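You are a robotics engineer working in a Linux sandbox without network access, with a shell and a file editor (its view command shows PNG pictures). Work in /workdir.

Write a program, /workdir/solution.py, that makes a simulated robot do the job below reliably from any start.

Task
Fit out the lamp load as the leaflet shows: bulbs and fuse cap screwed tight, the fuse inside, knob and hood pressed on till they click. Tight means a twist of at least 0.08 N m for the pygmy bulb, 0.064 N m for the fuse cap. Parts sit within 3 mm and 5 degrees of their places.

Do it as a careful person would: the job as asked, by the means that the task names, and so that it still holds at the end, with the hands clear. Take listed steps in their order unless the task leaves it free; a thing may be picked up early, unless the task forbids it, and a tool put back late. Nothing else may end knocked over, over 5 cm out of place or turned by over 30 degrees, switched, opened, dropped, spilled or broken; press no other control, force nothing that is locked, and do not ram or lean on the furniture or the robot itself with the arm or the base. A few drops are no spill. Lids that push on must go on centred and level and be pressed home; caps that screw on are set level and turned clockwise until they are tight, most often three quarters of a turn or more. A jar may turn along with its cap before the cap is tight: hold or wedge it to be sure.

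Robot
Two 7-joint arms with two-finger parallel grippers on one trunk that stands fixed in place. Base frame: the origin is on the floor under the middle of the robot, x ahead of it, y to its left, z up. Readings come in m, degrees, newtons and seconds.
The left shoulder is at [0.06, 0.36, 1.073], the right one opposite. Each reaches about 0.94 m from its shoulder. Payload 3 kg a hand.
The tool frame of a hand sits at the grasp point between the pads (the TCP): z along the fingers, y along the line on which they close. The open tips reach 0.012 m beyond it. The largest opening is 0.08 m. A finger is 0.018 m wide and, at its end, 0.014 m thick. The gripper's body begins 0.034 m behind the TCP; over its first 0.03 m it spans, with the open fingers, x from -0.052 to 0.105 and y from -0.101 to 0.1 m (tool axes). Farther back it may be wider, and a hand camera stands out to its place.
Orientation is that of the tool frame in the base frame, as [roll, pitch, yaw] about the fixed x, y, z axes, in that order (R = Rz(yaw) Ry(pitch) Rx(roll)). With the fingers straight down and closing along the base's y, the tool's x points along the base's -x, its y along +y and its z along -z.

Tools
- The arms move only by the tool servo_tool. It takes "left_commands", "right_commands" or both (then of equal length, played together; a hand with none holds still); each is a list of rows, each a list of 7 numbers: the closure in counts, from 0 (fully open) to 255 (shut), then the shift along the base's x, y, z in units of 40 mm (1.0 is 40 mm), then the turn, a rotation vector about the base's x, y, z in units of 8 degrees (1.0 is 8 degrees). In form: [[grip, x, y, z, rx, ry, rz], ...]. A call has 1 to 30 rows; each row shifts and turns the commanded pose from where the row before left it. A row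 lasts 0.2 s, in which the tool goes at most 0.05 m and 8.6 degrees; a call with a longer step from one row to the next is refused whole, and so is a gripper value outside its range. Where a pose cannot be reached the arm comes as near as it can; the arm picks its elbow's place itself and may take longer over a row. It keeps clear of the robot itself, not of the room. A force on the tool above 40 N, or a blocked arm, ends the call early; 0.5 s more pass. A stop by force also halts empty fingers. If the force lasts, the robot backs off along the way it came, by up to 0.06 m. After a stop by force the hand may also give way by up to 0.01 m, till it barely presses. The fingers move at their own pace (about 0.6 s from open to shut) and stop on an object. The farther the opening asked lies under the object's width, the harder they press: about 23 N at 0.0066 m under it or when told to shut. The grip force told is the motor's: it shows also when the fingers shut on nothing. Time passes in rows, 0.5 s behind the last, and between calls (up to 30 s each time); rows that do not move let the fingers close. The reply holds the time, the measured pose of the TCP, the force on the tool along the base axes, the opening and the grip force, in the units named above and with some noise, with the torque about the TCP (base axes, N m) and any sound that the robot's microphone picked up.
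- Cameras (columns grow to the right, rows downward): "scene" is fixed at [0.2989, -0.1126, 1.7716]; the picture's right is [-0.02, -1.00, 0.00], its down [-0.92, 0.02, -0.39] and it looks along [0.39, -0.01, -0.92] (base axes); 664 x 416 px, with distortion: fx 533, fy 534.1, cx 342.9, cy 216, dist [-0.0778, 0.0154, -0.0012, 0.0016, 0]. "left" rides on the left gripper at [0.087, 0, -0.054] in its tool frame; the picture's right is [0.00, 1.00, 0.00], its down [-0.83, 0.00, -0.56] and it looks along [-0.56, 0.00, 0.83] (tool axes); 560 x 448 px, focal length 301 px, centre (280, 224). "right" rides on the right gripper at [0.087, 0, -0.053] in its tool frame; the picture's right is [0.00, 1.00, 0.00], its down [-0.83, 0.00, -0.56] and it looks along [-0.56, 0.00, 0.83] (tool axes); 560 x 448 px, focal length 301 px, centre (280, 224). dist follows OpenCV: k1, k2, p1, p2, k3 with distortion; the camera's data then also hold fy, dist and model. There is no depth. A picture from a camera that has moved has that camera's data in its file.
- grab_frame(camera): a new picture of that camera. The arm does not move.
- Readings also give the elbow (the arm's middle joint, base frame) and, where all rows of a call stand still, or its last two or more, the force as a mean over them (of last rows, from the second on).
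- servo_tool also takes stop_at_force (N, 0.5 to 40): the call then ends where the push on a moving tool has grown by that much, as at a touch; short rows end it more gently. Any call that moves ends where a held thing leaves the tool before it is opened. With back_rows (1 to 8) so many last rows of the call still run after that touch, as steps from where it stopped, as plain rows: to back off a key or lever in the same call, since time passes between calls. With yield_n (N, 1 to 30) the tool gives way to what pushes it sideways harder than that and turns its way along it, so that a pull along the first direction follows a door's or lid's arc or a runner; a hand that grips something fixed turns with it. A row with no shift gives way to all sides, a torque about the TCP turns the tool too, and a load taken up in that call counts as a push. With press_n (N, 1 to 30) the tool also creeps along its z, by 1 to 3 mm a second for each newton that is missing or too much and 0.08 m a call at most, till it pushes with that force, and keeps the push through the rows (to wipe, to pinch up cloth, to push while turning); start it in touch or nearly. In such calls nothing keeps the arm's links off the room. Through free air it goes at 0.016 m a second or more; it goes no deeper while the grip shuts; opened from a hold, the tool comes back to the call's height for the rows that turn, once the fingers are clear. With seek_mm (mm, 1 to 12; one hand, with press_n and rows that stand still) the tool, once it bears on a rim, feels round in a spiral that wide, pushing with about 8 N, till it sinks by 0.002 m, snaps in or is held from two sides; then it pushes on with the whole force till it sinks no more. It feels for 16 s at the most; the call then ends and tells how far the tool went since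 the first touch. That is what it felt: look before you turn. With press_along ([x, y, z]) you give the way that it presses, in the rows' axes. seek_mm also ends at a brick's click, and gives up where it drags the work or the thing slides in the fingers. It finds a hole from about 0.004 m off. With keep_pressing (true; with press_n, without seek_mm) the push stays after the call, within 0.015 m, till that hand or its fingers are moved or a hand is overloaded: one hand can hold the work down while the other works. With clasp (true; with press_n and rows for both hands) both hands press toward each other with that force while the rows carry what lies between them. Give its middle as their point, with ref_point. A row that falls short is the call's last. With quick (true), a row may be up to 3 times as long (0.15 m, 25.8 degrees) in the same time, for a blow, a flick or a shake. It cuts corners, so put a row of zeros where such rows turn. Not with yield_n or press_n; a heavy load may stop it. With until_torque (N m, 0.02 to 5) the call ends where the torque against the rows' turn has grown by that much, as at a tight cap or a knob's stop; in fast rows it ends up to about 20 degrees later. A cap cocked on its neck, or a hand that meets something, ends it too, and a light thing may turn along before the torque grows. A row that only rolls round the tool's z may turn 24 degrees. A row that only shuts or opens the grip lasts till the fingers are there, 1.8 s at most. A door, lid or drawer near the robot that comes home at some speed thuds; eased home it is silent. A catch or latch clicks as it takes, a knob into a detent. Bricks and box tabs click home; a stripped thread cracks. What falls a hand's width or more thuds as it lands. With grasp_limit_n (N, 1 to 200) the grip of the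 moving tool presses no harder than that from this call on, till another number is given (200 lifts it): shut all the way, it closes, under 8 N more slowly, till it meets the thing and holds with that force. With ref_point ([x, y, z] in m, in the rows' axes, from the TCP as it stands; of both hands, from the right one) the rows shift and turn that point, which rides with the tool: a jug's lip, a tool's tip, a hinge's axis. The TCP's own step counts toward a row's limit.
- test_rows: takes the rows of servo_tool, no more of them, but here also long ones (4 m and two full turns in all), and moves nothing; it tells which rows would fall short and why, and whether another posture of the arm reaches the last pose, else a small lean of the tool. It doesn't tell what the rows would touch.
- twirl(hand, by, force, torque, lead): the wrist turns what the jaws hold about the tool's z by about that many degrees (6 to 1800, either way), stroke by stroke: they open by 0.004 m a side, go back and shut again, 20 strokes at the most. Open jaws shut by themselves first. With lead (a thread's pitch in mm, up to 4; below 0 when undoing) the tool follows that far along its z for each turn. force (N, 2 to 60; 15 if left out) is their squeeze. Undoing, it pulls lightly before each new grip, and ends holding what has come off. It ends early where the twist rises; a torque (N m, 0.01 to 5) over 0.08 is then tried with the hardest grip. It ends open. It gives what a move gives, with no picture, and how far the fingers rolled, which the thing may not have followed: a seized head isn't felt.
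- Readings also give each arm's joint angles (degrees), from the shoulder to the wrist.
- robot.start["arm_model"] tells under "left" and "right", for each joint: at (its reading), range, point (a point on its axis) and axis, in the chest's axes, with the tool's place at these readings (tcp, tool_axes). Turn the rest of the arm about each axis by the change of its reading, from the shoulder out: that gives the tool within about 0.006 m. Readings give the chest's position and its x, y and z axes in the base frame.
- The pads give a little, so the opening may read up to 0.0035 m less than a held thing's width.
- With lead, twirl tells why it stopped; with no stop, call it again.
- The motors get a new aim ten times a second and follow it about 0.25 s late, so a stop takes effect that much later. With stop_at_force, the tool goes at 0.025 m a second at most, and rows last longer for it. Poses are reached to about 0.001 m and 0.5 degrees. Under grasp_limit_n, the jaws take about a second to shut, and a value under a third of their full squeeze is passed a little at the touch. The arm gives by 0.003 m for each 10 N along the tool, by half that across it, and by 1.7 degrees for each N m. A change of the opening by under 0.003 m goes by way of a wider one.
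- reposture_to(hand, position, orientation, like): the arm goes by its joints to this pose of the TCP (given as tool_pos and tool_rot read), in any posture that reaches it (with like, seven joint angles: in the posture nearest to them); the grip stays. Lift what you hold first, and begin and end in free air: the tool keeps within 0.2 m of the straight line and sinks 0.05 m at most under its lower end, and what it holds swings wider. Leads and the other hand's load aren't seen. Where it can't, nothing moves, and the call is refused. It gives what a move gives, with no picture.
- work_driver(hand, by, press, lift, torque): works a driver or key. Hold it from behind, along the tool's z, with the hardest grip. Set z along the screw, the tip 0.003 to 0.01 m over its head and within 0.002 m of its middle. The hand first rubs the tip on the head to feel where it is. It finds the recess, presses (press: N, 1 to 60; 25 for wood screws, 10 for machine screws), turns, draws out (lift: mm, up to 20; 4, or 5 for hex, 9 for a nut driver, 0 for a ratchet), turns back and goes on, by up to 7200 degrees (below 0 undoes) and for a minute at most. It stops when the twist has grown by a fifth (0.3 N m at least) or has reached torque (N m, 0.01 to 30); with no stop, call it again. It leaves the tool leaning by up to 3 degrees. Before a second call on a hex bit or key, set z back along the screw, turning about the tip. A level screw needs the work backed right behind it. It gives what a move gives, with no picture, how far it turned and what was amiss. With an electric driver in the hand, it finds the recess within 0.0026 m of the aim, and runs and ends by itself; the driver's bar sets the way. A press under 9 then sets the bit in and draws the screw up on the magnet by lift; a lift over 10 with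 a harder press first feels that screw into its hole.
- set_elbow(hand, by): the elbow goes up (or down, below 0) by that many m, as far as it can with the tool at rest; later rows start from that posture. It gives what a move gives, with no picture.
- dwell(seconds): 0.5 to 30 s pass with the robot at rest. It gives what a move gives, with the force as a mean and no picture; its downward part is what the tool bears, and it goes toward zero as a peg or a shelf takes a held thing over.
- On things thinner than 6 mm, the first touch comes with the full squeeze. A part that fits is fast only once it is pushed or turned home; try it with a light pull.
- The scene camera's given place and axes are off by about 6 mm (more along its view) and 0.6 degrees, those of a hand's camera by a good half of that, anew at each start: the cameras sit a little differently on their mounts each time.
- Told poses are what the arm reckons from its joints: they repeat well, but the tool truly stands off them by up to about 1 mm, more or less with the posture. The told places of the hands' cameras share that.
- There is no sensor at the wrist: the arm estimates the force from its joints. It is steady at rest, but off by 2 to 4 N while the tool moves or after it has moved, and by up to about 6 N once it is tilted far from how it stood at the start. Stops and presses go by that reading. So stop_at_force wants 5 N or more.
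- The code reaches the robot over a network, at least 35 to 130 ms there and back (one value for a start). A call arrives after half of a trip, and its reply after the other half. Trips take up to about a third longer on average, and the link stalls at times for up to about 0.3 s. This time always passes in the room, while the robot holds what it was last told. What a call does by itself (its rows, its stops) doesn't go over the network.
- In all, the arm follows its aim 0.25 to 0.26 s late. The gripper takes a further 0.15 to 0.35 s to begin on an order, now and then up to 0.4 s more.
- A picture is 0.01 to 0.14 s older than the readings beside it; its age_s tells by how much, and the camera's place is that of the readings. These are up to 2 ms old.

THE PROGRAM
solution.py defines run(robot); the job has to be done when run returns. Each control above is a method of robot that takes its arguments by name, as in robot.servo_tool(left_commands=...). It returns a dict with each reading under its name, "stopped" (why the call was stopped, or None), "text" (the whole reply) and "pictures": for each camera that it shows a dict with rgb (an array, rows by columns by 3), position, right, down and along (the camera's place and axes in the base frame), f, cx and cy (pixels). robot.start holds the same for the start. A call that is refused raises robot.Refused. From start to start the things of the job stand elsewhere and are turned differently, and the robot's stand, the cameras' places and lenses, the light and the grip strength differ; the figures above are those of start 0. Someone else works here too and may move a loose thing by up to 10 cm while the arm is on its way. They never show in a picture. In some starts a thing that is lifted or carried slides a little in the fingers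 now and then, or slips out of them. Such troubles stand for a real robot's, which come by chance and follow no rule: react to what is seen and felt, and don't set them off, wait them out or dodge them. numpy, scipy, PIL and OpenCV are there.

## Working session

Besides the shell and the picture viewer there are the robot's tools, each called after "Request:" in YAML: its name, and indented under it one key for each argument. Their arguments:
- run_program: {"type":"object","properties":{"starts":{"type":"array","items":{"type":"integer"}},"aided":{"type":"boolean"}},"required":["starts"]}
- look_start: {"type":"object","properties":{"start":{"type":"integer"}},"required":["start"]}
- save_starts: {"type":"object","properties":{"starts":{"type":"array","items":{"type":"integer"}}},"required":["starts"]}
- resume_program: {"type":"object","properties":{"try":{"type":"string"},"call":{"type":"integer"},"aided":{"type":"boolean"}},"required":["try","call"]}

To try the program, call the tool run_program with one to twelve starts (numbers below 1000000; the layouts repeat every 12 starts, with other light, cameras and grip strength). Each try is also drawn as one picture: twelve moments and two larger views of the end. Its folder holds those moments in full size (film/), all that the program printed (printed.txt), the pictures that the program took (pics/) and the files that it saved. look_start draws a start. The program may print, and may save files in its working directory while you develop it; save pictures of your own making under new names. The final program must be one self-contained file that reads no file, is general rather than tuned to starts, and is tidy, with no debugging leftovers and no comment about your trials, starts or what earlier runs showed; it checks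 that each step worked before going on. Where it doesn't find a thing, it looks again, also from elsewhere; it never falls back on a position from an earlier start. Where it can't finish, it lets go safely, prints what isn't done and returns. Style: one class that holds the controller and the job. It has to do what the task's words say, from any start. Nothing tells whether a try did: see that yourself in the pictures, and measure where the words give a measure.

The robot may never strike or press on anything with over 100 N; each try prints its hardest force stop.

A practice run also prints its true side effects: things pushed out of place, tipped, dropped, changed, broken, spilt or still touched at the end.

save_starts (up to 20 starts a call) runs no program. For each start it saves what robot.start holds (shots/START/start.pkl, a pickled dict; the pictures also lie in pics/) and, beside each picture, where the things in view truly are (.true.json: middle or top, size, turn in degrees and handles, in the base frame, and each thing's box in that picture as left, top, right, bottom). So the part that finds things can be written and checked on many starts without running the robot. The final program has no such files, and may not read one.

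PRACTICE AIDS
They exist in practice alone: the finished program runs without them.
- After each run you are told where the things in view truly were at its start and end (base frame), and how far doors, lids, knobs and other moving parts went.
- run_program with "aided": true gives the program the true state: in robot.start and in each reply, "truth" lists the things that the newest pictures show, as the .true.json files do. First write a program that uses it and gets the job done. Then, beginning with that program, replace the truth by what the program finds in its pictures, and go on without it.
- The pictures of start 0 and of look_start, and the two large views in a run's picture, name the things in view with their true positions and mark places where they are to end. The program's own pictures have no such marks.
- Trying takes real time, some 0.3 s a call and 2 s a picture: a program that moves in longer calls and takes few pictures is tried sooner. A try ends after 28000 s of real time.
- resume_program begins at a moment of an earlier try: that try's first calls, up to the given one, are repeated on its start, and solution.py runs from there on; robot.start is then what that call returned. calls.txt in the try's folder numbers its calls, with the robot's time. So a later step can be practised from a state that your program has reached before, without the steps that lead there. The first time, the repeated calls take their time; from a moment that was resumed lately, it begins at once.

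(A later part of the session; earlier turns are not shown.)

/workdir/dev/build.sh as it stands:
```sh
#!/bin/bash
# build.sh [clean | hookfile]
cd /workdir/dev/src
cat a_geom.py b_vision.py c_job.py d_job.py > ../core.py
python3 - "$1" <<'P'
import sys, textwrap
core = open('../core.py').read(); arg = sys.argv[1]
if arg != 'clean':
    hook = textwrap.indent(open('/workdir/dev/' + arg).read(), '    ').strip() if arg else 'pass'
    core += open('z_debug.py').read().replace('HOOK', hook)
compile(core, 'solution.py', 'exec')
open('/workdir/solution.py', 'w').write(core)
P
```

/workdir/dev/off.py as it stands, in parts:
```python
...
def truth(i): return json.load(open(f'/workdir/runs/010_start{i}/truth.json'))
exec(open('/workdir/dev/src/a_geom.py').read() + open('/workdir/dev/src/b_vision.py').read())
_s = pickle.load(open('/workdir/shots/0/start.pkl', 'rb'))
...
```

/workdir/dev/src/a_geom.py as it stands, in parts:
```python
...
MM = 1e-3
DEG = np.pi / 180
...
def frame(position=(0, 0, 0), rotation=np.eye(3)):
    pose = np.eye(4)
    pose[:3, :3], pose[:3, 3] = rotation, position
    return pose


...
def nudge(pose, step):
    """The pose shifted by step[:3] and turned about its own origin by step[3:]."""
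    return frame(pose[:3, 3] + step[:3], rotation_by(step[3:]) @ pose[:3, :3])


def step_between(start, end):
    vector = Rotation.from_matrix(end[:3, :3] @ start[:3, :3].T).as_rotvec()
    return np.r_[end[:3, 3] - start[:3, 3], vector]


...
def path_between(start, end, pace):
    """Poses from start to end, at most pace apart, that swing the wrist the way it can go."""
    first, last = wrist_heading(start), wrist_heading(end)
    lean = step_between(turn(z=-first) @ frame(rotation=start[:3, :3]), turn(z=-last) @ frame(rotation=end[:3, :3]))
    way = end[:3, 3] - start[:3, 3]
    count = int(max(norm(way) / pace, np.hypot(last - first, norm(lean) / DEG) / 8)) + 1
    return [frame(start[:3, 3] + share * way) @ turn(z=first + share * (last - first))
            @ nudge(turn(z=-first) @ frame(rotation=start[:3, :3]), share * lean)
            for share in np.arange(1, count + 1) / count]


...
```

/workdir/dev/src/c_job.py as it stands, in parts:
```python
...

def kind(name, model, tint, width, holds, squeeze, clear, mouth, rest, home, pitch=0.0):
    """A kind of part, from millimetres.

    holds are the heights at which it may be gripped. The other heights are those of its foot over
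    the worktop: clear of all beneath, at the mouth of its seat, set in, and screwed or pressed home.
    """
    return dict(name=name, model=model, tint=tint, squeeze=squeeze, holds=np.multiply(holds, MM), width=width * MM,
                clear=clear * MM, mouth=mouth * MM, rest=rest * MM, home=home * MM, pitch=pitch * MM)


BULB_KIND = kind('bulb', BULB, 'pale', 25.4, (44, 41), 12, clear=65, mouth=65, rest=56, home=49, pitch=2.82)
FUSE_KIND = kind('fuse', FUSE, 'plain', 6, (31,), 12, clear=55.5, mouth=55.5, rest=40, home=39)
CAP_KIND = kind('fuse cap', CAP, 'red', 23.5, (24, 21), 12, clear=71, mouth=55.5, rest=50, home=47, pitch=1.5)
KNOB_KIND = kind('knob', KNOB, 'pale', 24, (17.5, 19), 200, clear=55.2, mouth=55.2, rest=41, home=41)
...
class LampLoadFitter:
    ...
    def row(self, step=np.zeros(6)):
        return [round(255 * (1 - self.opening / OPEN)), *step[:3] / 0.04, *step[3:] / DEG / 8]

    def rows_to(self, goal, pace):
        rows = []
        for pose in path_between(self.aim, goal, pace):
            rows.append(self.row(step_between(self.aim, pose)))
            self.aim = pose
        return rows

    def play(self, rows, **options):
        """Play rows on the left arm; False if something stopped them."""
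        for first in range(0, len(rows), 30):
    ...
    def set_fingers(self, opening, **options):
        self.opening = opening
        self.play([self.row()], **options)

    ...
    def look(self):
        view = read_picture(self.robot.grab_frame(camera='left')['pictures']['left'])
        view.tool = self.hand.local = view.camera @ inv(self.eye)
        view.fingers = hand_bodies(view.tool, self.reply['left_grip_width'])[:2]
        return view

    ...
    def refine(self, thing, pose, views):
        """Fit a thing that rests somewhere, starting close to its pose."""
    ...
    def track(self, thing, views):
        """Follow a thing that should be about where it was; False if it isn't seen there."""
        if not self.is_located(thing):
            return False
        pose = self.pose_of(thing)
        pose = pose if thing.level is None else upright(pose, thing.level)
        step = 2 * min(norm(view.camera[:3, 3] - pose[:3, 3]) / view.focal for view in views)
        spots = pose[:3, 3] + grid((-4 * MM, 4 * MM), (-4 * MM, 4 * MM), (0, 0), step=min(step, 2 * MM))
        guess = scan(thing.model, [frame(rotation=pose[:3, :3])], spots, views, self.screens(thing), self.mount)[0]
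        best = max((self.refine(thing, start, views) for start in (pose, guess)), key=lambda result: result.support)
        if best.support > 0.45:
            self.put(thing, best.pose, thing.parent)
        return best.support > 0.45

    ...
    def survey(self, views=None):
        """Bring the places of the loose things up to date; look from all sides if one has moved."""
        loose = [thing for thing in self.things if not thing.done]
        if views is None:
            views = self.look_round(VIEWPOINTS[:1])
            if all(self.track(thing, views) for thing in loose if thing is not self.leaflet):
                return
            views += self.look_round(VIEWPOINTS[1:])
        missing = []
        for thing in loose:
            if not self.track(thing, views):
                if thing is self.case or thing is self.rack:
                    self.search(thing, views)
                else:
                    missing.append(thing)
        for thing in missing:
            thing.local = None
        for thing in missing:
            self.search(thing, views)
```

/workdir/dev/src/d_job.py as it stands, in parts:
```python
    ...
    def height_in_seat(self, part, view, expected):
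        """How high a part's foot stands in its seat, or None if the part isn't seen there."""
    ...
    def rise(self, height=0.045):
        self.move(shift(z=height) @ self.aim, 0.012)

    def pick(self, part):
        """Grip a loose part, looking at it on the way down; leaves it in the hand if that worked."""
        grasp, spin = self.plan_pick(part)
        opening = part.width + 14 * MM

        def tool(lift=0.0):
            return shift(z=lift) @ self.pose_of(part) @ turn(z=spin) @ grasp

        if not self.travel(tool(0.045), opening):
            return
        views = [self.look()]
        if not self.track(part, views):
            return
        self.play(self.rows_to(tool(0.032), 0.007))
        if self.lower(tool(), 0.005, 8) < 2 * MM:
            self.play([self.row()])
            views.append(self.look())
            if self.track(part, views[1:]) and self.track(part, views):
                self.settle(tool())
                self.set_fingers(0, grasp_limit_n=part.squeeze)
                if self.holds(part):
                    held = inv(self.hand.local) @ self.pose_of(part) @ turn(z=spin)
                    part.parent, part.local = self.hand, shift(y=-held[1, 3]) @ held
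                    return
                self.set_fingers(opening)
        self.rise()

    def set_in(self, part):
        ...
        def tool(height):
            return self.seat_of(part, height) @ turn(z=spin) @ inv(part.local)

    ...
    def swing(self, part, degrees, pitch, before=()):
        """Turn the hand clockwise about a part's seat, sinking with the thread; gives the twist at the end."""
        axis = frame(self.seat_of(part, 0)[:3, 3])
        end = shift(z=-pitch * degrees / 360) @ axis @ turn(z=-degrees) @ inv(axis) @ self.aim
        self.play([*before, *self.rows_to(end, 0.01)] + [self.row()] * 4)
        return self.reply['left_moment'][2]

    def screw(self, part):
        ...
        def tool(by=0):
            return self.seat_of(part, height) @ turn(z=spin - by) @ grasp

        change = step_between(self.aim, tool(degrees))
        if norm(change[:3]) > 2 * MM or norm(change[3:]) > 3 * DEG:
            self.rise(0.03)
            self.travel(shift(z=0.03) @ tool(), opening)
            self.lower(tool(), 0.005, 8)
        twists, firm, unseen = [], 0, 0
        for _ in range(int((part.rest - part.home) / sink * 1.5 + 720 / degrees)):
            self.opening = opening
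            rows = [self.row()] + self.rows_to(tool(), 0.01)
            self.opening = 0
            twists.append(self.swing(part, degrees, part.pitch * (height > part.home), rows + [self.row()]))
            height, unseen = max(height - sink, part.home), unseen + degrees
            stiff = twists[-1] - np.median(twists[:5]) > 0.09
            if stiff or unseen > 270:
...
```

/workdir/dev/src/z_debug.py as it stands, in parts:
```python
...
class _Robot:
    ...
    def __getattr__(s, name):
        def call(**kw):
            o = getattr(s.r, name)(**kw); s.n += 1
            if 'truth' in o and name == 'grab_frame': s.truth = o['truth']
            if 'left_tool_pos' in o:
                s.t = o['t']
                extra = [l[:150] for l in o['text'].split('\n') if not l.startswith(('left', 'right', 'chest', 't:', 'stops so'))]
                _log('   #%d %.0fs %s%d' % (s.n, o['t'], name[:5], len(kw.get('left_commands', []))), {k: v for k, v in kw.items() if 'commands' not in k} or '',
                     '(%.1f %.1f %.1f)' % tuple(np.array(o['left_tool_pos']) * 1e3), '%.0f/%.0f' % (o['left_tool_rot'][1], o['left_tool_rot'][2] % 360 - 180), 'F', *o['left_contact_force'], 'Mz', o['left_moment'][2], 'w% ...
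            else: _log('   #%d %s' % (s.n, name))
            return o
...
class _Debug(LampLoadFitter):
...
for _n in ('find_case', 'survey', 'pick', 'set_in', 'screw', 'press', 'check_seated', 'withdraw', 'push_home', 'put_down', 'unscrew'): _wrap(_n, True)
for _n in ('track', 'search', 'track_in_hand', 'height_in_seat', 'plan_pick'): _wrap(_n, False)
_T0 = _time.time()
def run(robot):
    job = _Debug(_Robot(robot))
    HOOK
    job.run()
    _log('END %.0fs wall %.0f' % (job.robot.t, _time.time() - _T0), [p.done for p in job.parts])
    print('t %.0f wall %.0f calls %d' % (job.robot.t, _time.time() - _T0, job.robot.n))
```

View /workdir/runs/011_start0/film.png

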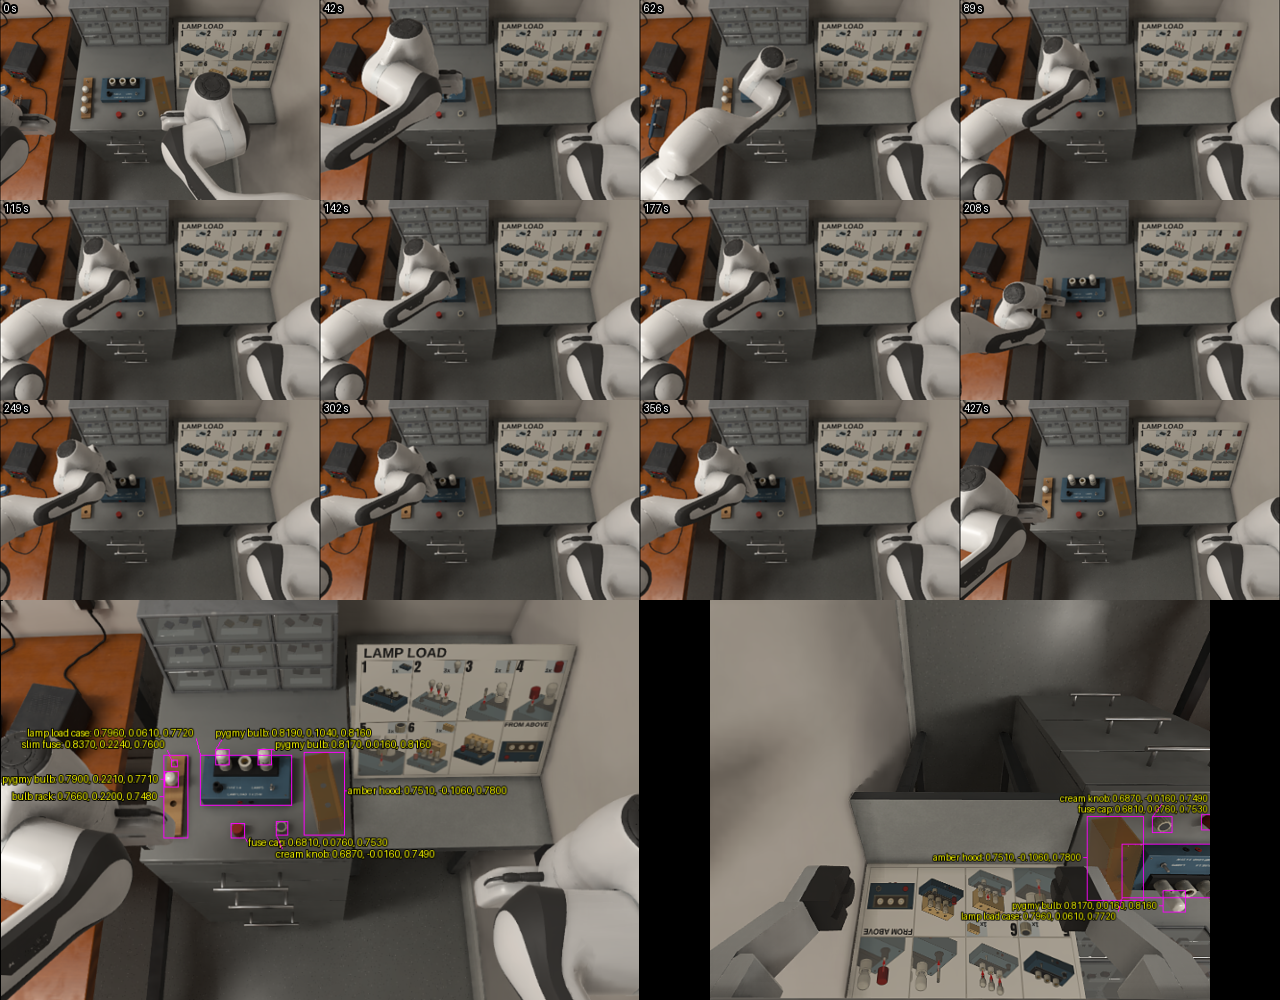

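```bash
cd /workdir/dev; python3 - <<'P'
import re
p='src/c_job.py'; s=open(p).read()
s=s.replace("""        for pose in path_between(self.aim, goal, pace):
            rows.append(self.row(step_between(self.aim, pose)))
            self.aim = pose
        return rows
""","""        for pose in path_between(self.aim, goal, pace):
            step = step_between(self.aim, pose)
            step[:3] = step[:3].round(4)  # the arm takes its shifts in tenths of a millimetre
            rows.append(self.row(step))
            self.aim = nudge(self.aim, step)
        return rows
""")
s=s.replace("""        best = max((self.refine(thing, start, views) for start in (pose, guess)), key=lambda result: result.support)
        if best.support > 0.45:
""","""        best, other = self.refine(thing, pose, views), self.refine(thing, guess, views)
        best = other if other.support > best.support + 0.03 else best
        if best.support > 0.45:
""")
s=s.replace("""            if all(self.track(thing, views) for thing in loose if thing is not self.leaflet):
""","""            if all(self.track(thing, views) for thing in loose if thing is not self.leaflet and thing is not self.fuse):
""")
open(p,'w').write(s)
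p='src/a_geom.py'; s=open(p).read()
s=s.replace("norm(lean) / DEG) / 8)) + 1","norm(lean) / DEG) / 8.4)) + 1")
open(p,'w').write(s)
p='src/d_job.py'; s=open(p).read()
s=s.replace('''sinking with the thread; gives the twist at the end."""''','''sinking with the thread."""''')
s=s.replace("""        self.play([*before, *self.rows_to(end, 0.01)] + [self.row()] * 4)
        return self.reply['left_moment'][2]
""","""        self.play([*before, *self.rows_to(end, 0.01)])

    def twist(self):
        \"\"\"The twist that the last swing left in the pads: the reading's own error stays while it dies away.\"\"\"
        first = self.reply['left_moment'][2]
        self.robot.dwell(seconds=1.5)
        self.reply = self.robot.dwell(seconds=0.5)
        return first - self.reply['left_moment'][2]
""")
a=s.index("        twists, firm, unseen = [], 0, 0"); b=s.index("        self.set_fingers(opening)\n        self.rise()\n        if not part.done")
s=s[:a]+"""        firm, unseen = 0, 0
        for _ in range(int((part.rest - part.home) / sink * 1.5 + 720 / degrees)):
            self.opening = opening
            rows = [self.row()] + self.rows_to(tool(), 0.01)
            self.opening = 0
            self.swing(part, degrees, part.pitch * (height > part.home + 0.5 * MM), rows + [self.row()])
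            height, unseen = max(height - sink, part.home), unseen + degrees
            stiff = self.twist() > part.tight
            if stiff or unseen > 270:
                height, unseen = self.height_in_seat(part, self.look(), height), 0
                if height is None:
                    break
            firm = firm + 1 if stiff else 0
            if firm >= 2:
                part.done = height < part.home + 1.2 * MM
                break
"""+s[b:]
open(p,'w').write(s)
p='src/c_job.py'; s=open(p).read()
s=s.replace("home, pitch=0.0):","home, pitch=0.0, tight=None):").replace("pitch=pitch * MM)","pitch=pitch * MM, tight=tight)").replace("pitch=2.82)","pitch=2.82, tight=0.08)").replace("pitch=1.5)","pitch=1.5, tight=0.064)")
open(p,'w').write(s)
p='src/z_debug.py'; s=open(p).read()
s=s.replace("""'j4', o['left_joint angles'][3], extra or '')""","""('off %.1f %.1f %.1f|%.1f %.1f %.1f' % tuple(step_between(s.job.aim, frame(o['left_tool_pos'], Rotation.from_euler('xyz', o['left_tool_rot'], degrees=True).as_matrix())) / np.repeat([MM, DEG], 3))) if name == 'servo_tool' else '', extra or '')""")
s=s.replace("    job = _Debug(_Robot(robot))\n","    job = _Debug(_Robot(robot)); job.robot.job = job\n")
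s=s.replace("'height_in_seat', 'plan_pick')","'height_in_seat', 'plan_pick', 'twist')")
open(p,'w').write(s)
P
./build.sh
```

```text
(no output)
```

Request:
run_program:
  starts: [0]
  aided: true

```text
start 0: the program ran to its end; ended at 283 s after 103 calls; force stops 0; side effects: none; picture: runs/012_start0/film.png
truly, at the start (base frame, m): slim fuse middle [0.837, 0.224, 0.76], turned -88.0 degrees; pygmy bulb middle [0.696, 0.217, 0.771], turned -88.0 degrees; pygmy bulb middle [0.743, 0.219, 0.771], turned -88.0 degrees; pygmy bulb middle [0.79, 0.221, 0.771], turned -88.0 degrees; fuse cap middle [0.681, 0.076, 0.753], turned -95.0 degrees; cream knob middle [0.687, -0.016, 0.749], turned -91.0 degrees; amber hood middle [0.751, -0.106, 0.78], turned 11.0 degrees; soldering iron middle [0.66, 0.5, 0.802], turned 0.0 degrees; iron cord middle [0.658, 0.429, 0.767]; iron rest middle [0.671, 0.5, 0.789], turned -90.0 degrees; bulb rack middle [0.766, 0.22, 0.748], turned -88.0 degrees
truly, at the end (base frame, m): slim fuse middle [0.837, 0.224, 0.76], turned -88.0 degrees; pygmy bulb middle [0.815, 0.014, 0.816], turned 121.0 degrees; pygmy bulb middle [0.743, 0.219, 0.771], turned -88.0 degrees; pygmy bulb middle [0.79, 0.221, 0.771], turned -88.0 degrees; fuse cap middle [0.681, 0.076, 0.753], turned -95.0 degrees; cream knob middle [0.687, -0.016, 0.749], turned -91.0 degrees; amber hood middle [0.751, -0.106, 0.78], turned 11.0 degrees; bulb rack middle [0.766, 0.22, 0.748], turned -88.0 degrees; lamp load case middle [0.795, 0.059, 0.772], turned -92.0 degrees
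truly, parts that move: top drawer unit drawer slides from 0 (shut) to 485 (open) mm: 0 at the start, 0 to 0 on the way, 0 at the end; temperature dial turns from 0 (shut) to 240 (open) degrees: 0 at the start, 0 to 0 on the way, 0 at the end; soldering station switch slides from 0 (shut) to 10 (open) mm: 0 at the start, 0 to 0 on the way, 0 at the end
Stopped: the bulb does not screw tight. Not done: bulb, bulb, bulb, fuse, fuse cap, knob, hood
t 283 wall 391 calls 103
```

```bash
cd /workdir/runs/012_start0; sed -n '/>> pick/,$p' log.txt | grep -v "track case\|grab_frame" | sed "s/{'seconds': //" | cut -c1-150
```

```text
>> pick bulb #13 37s wall 55
 plan_pick bulb ->   (696.4 217.4 743.5) h-0.0 t0.0  err(0.4 0.4 -0.6) true yaw -88.0 tilt 0 
   #14 40s servo9  (696.0 217.1 832.5) 20/-10 F 2.3 0.3 -0.5 Mz -0.05 w40.1 0.1 off -0.4 -0.3 0.0|-0.1 0.2 0.1 
 track bulb -> True 0.93/85 0.93/85 (697.0 218.0 743.6) h0.3 t0.0  err(1.0 1.0 -0.5) true yaw -88.0 tilt 0 
   #16 41s servo2  (697.2 218.2 819.7) 20/-10 F 1.1 1.5 0.7 Mz -0.07 w40.1 0.1 off 0.2 0.2 0.1|-0.0 0.2 -0.3 
   #17 43s servo7 {'stop_at_force': 8} (696.8 218.3 787.9) 20/-10 F 0.6 -0.7 0.1 Mz -0.06 w40.1 0.0 off -0.2 0.3 0.3|-0.0 0.2 -0.3 
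   #18 44s servo1  (696.7 218.4 787.6) 20/-10 F 0.8 -0.8 0.3 Mz -0.03 w40.1 0.0 off -0.3 0.4 0.0|-0.0 0.2 -0.3 
 track bulb -> True 0.92/123 0.92/123 (696.5 217.8 743.7) h0.6 t0.0  err(0.5 0.8 -0.3) true yaw -88.0 tilt 0 
 track bulb -> True 0.94/208 0.94/208 (696.6 217.9 743.7) h1.1 t0.0  err(0.6 0.9 -0.3) true yaw -88.0 tilt 0 
   #20 45s servo2  (696.7 217.7 787.6) 20/-9 F 1.2 0.5 0.3 Mz -0.08 w40.1 0.0 off 0.1 -0.2 -0.1|-0.0 0.2 -0.3 
   #21 46s servo2  (696.6 218.0 787.5) 20/-9 F 3.6 0.9 -1.5 Mz -0.16 w40.1 0.0 off 0.0 0.1 -0.2|-0.0 -0.3 0.3 
   #22 47s servo1 {'grasp_limit_n': 12} (696.6 218.0 787.5) 20/-9 F 3.1 1.0 -1.2 Mz -0.15 w25.2 10.6 off 0.0 0.1 -0.2|-0.0 -0.3 0.3 
>> set_in bulb #22 47s wall 66
   #23 51s servo15  (817.3 15.9 860.3) 20/22 F 0.6 0.8 0.7 Mz -0.03 w25.2 10.9 off -0.1 -0.2 0.3|0.1 -0.0 0.2 
 track_in_hand bulb -> True 0.93/110 (817.4 15.9 816.5) h22.3 t0.2 inhand (15.2 0.1 41.0) h0.2 t159.7 err(-0.6 -0.2 -0.6) true yaw -56.0 tilt 0 
   #25 52s servo4  (817.7 16.4 851.9) 20/22 F 1.3 1.7 0.0 Mz -0.01 w25.2 10.6 off -0.2 0.1 -0.1|0.2 -0.1 0.3 
 track_in_hand bulb -> True 0.96/109 (817.7 16.1 808.0) h22.3 t0.3 inhand (15.1 0.1 41.1) h0.3 t159.8 err(-0.4 -0.0 -0.0) true yaw -56.0 tilt 0 
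   #27 55s servo9 {'stop_at_force': 7} (817.4 16.4 839.6) 20/22 F 1.0 2.7 0.8 Mz 0.06 w25.2 10.3 off -0.3 0.1 0.6|0.3 -0.2 0.3 ["stopped in row 9 (lef
   #28 56s servo1 {'stop_at_force': 7} (817.3 16.5 839.6) 20/22 F 1.2 1.0 0.8 Mz 0.11 w25.2 10.3 off -0.4 0.2 0.6|-0.1 -0.1 0.2 
   #29 59s servo12  (817.4 16.2 839.0) 20/-74 F 1.5 -5.1 2.6 Mz -0.01 w25.2 10.9 off -0.1 -0.1 0.8|-0.2 0.2 -0.2 
   #30 60s servo1  (817.4 17.0 837.9) 20/-74 F 0.9 0.1 2.5 Mz -0.06 w32.0 0.0 off -0.1 0.7 -0.3|-0.1 0.3 0.1 
>> screw bulb #30 60s wall 86
   #31 68s servo26  (817.3 16.1 838.9) 20/-74 F 1.1 -2.7 -0.1 Mz 0.04 w25.2 11.0 off -0.2 -0.2 0.5|-0.2 0.1 0.0 
   #32 70s dwell0 1.5} (817.2 16.2 838.9) 20/-74 F 2.0 -3.6 0.2 Mz -0.01 w25.2 11.3  
   #33 71s dwell0 0.5} (817.2 16.2 838.9) 20/-74 F 2.1 -4.2 -0.3 Mz 0.0 w25.2 11.6  
 twist  -> 40.0  cpu 5.1
   #34 78s servo26  (817.5 15.3 838.2) 20/-74 F 1.1 -2.6 3.1 Mz -0.06 w25.5 10.8 off 0.0 -1.0 0.5|-0.3 0.3 -0.1 
   #35 80s dwell0 1.5} (817.5 15.3 838.2) 20/-74 F 0.0 -2.8 3.1 Mz -0.04 w25.5 11.2  
   #36 81s dwell0 0.5} (817.5 15.3 838.2) 20/-74 F -0.3 -3.3 3.2 Mz -0.01 w25.5 11.1  
 twist  -> -50.0  cpu 4.5
   #37 88s servo26  (817.5 16.0 837.5) 20/-74 F 0.6 -1.6 2.7 Mz 0.02 w25.2 11.2 off 0.0 -0.3 0.6|0.0 0.4 -0.2 
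   #38 90s dwell0 1.5} (817.6 16.0 837.5) 20/-74 F -0.1 -1.7 2.6 Mz 0.06 w25.2 11.1  
   #39 91s dwell0 0.5} (817.6 16.0 837.5) 20/-74 F -0.2 -1.6 2.7 Mz 0.06 w25.2 10.8  
 twist  -> -40.0  cpu 4.6
 height_in_seat bulb -> 53.47 0.94/579 0.94/579 0.86/86 (817.6 16.1 793.0) h-89.8 t0.1  err(0.5 0.1 -0.1) true yaw -80.0 tilt 0 
   #41 98s servo26  (817.4 16.1 836.6) 20/-74 F 2.0 -3.0 2.2 Mz 0.08 w25.2 11.2 off -0.2 -0.1 0.4|0.2 0.0 0.1 
   #42 100s dwell0 1.5} (817.4 16.2 836.6) 20/-74 F 2.1 -2.8 1.0 Mz 0.09 w25.2 10.9  
   #43 101s dwell0 0.5} (817.4 16.2 836.6) 20/-74 F 2.3 -2.8 0.9 Mz 0.07 w25.2 11.2  
 twist  -> 10.0  cpu 4.4
   #44 108s servo26  (817.4 16.3 835.4) 20/-74 F 1.0 0.4 -0.2 Mz -0.05 w25.2 10.8 off -0.2 0.1 -0.0|0.3 0.4 -0.2 
   #45 110s dwell0 1.5} (817.4 16.3 835.4) 20/-74 F 0.7 -0.5 0.0 Mz -0.07 w25.2 11.2  
   #46 111s dwell0 0.5} (817.4 16.3 835.4) 20/-74 F 0.8 -0.6 0.1 Mz -0.06 w25.2 10.8  
 twist  -> 10.0  cpu 4.4
   #47 118s servo26  (817.4 16.3 835.4) 20/-74 F -0.4 -0.4 2.5 Mz 0.03 w25.5 11.3 off -0.2 0.1 0.7|0.1 0.3 -0.1 
   #48 120s dwell0 1.5} (817.4 16.3 835.4) 20/-74 F -0.2 -0.6 3.0 Mz 0.03 w25.5 11.1  
   #49 121s dwell0 0.5} (817.4 16.3 835.4) 20/-74 F -0.2 -0.9 3.0 Mz 0.04 w25.5 10.8  
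 twist  -> -10.0  cpu 4.1
 height_in_seat bulb -> 51.26 0.94/587 0.94/587 0.91/82 (817.6 16.0 790.8) h-89.8 t0.1  err(0.6 -0.0 -0.3) true yaw -9.0 tilt 0 
   #51 129s servo26  (817.4 16.0 834.0) 20/-74 F 3.5 -1.1 -1.4 Mz -0.06 w25.2 10.9 off -0.3 -0.1 -0.0|-0.1 0.1 -0.1 
   #52 131s dwell0 1.5} (817.4 16.0 834.1) 20/-74 F 3.8 -2.0 -1.3 Mz -0.09 w25.2 11.0  
   #53 132s dwell0 0.5} (817.4 16.0 834.1) 20/-74 F 3.9 -1.9 -1.2 Mz -0.09 w25.2 11.0  
 twist  -> 30.0  cpu 4.2
   #54 139s servo26  (817.5 16.0 833.4) 20/-74 F 0.3 0.5 -0.8 Mz -0.09 w25.2 11.1 off -0.2 -0.1 0.2|0.3 0.4 -0.3 
   #55 141s dwell0 1.5} (817.5 16.1 833.3) 20/-74 F 0.0 -0.4 -0.2 Mz -0.05 w25.2 11.2  
   #56 142s dwell0 0.5} (817.5 16.1 833.3) 20/-74 F 0.2 -0.5 -0.6 Mz -0.06 w25.2 11.0  
 twist  -> -30.0  cpu 4.7
   #57 150s servo26  (817.4 16.0 833.5) 20/-74 F 2.3 -3.5 3.0 Mz 0.09 w25.2 10.8 off -0.3 -0.1 1.0|-0.1 0.2 0.0 
   #58 152s dwell0 1.5} (817.4 16.0 833.5) 20/-74 F 2.1 -3.2 3.4 Mz 0.05 w25.2 11.0  
   #59 153s dwell0 0.5} (817.4 16.0 833.5) 20/-74 F 1.7 -3.2 3.1 Mz 0.05 w25.2 11.0  
 twist  -> 40.0  cpu 4.6
 height_in_seat bulb -> 49.52 0.94/589 0.94/589 0.92/81 (817.3 15.9 789.1) h-90.0 t0.1  err(0.3 -0.1 0.0) true yaw 124.0 tilt 0 
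   #61 160s servo26  (817.4 15.6 833.3) 20/-74 F 0.1 -1.6 1.8 Mz 0.12 w25.5 11.9 off 0.1 -0.5 1.0|-0.1 0.2 0.1 
   #62 162s dwell0 1.5} (817.4 15.6 833.3) 20/-74 F 0.3 -2.4 2.2 Mz 0.09 w25.2 11.5  
   #63 163s dwell0 0.5} (817.4 15.6 833.3) 20/-74 F 0.4 -2.2 2.0 Mz 0.08 w25.2 12.1  
 twist  -> 40.0  cpu 3.8
   #64 170s servo26  (817.1 15.8 833.4) 20/-74 F 1.5 -2.2 0.7 Mz 0.02 w25.5 12.3 off -0.2 -0.3 0.8|-0.1 0.0 0.2 
   #65 172s dwell0 1.5} (817.0 15.9 833.4) 20/-74 F 1.9 -3.0 0.7 Mz 0.0 w25.2 11.8  
   #66 173s dwell0 0.5} (817.0 15.9 833.4) 20/-74 F 2.0 -3.0 0.6 Mz 0.01 w25.2 12.1  
 twist  -> 10.0  cpu 4.6
   #67 180s servo26  (817.0 14.8 833.4) 20/-74 F -0.9 -2.3 1.1 Mz 0.07 w25.5 12.3 off -0.3 -1.3 0.8|-0.2 0.0 0.0 
   #68 182s dwell0 1.5} (817.0 14.8 833.4) 20/-74 F -0.4 -2.6 0.1 Mz 0.06 w25.2 12.0  
   #69 184s dwell0 0.5} (817.0 14.8 833.4) 20/-74 F -0.5 -2.4 0.0 Mz 0.06 w25.2 12.3  
 twist  -> 10.0  cpu 5.2
 height_in_seat bulb -> 49.47 0.95/582 0.95/582 0.86/79 (816.9 15.6 789.1) h-90.7 t0.1  err(-0.2 0.6 0.1) true yaw 123.0 tilt 0 
   #71 191s servo26  (816.5 15.7 834.1) 20/-75 F -0.8 -4.2 1.0 Mz 0.19 w25.2 11.9 off -0.5 -0.0 1.0|0.1 0.1 -0.0 
   #72 193s dwell0 1.5} (816.5 15.8 834.1) 20/-75 F -0.3 -4.2 1.3 Mz 0.14 w25.2 11.9  
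   #73 194s dwell0 0.5} (816.5 15.8 834.1) 20/-75 F -0.1 -3.9 1.5 Mz 0.16 w25.2 11.5  
 twist  -> 30.0  cpu 5.0
   #74 201s servo26  (816.5 15.1 833.2) 20/-75 F 0.2 -3.1 3.6 Mz 0.25 w25.5 12.2 off -0.5 -0.6 0.5|-0.2 -0.1 0.1 
   #75 203s dwell0 1.5} (816.6 15.1 833.2) 20/-75 F 0.4 -3.1 3.5 Mz 0.19 w25.2 12.1  
   #76 204s dwell0 0.5} (816.6 15.1 833.2) 20/-75 F 0.5 -3.0 3.8 Mz 0.18 w25.2 11.8  
 twist  -> 70.0  cpu 5.7
   #77 211s servo26  (816.5 14.8 833.3) 20/-74 F 0.5 -2.7 0.9 Mz 0.16 w25.5 11.7 off -0.5 -0.9 0.6|-0.0 0.1 0.3 
   #78 213s dwell0 1.5} (816.5 14.8 833.3) 20/-74 F 0.5 -2.3 0.8 Mz 0.13 w25.5 11.0  
   #79 214s dwell0 0.5} (816.5 14.9 833.3) 20/-74 F 0.7 -2.1 0.7 Mz 0.13 w25.5 11.2  
 twist  -> 30.0  cpu 5.7
 height_in_seat bulb -> 49.51 0.95/585 0.95/585 0.89/81 (816.5 15.2 789.1) h-91.2 t0.1  err(0.5 0.2 0.0) true yaw 122.0 tilt 0 
   #81 222s servo26  (816.3 15.0 833.1) 20/-75 F 3.1 -1.1 2.0 Mz 0.09 w25.5 11.7 off -0.3 -0.4 0.8|-0.0 0.1 0.1 
   #82 224s dwell0 1.5} (816.3 15.0 833.1) 20/-75 F 3.4 -1.5 1.9 Mz 0.03 w25.2 11.8  
   #83 225s dwell0 0.5} (816.3 15.0 833.1) 20/-75 F 3.2 -1.6 2.1 Mz 0.03 w25.2 11.8  
 twist  -> 60.0  cpu 4.8
   #84 232s servo26  (816.3 15.2 833.1) 20/-75 F 0.8 -1.5 1.6 Mz 0.08 w25.5 12.0 off -0.3 -0.2 0.5|-0.1 -0.1 0.1 
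   #85 234s dwell0 1.5} (816.3 15.2 833.1) 20/-75 F 0.4 -1.5 1.9 Mz 0.1 w25.2 11.4  
   #86 235s dwell0 0.5} (816.3 15.2 833.1) 20/-75 F 0.3 -1.6 1.8 Mz 0.1 w25.2 12.0  
 twist  -> -20.0  cpu 5.7
   #87 242s servo26  (816.3 14.3 833.4) 20/-75 F 1.1 -1.0 1.9 Mz -0.01 w25.5 11.5 off -0.3 -1.1 0.8|-0.3 -0.1 0.1 
   #88 244s dwell0 1.5} (816.3 14.3 833.4) 20/-75 F 2.3 -1.6 1.3 Mz -0.08 w25.5 11.4  
   #89 245s dwell0 0.5} (816.3 14.3 833.4) 20/-75 F 2.4 -1.7 1.2 Mz -0.08 w25.5 11.8  
 twist  -> 70.0  cpu 6.3
 height_in_seat bulb -> 49.47 0.95/583 0.95/583 0.92/82 (816.0 15.0 788.9) h-91.7 t0.1  err(-0.0 -0.0 -0.1) true yaw 122.0 tilt 0 
   #91 252s servo26  (815.9 15.1 833.5) 20/-76 F 0.3 -2.7 1.7 Mz 0.08 w25.5 11.9 off -0.2 -0.0 0.6|-0.1 0.1 -0.0 
   #92 254s dwell0 1.5} (815.9 15.2 833.5) 20/-76 F 0.2 -3.9 2.2 Mz 0.07 w25.2 11.7  
   #93 256s dwell0 0.5} (815.9 15.2 833.5) 20/-76 F 0.3 -4.0 2.5 Mz 0.07 w25.2 11.4  
 twist  -> 10.0  cpu 5.9
   #94 263s servo26  (815.7 14.2 833.0) 20/-76 F -0.4 -1.2 0.6 Mz 0.19 w25.5 13.2 off -0.4 -0.9 0.6|-0.1 0.0 0.0 
   #95 265s dwell0 1.5} (815.6 14.2 833.1) 20/-76 F 1.1 -1.6 0.7 Mz -0.02 w25.2 11.7  
   #96 266s dwell0 0.5} (815.6 14.2 833.1) 20/-76 F 1.1 -1.4 0.7 Mz -0.01 w25.2 12.2  
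 twist  -> 200.0  cpu 5.6
 height_in_seat bulb -> 49.47 0.95/585 0.95/585 0.88/81 (815.7 14.6 788.8) h-92.1 t0.1  err(0.7 0.6 -0.3) true yaw 122.0 tilt 0 
   #98 273s servo26  (815.5 15.0 833.2) 20/-76 F 3.1 -0.9 1.3 Mz 0.12 w25.5 11.7 off -0.3 0.2 0.4|-0.3 0.0 0.1 
   #99 276s dwell0 1.5} (815.5 15.0 833.2) 20/-76 F 2.7 0.0 1.9 Mz 0.09 w25.2 11.1  
   #100 276s dwell0 0.5} (815.5 15.0 833.2) 20/-76 F 2.5 0.2 2.0 Mz 0.1 w25.2 11.3  
 twist  -> 20.0  cpu 6.1
   #101 278s servo1  (816.2 15.6 832.6) 20/-76 F 1.7 0.3 -0.9 Mz 0.08 w32.3 0.1 off 0.4 0.8 -0.2|-0.2 0.1 0.2 
   #102 280s servo5  (815.7 14.8 877.5) 20/-76 F 2.2 -0.6 -0.7 Mz -0.02 w32.3 0.1 off -0.1 -0.0 -0.3|-0.2 0.1 0.2 
>> withdraw  #102 280s wall 388
   #103 283s servo12  (560.2 210.4 1042.7) -0/0 F 3.5 0.1 -0.3 Mz 0.2 w79.9 0.0 off 0.2 0.5 -0.2|-0.2 0.1 0.1 
END 283s wall 391 [False, False, False, False, False, False, False]
```

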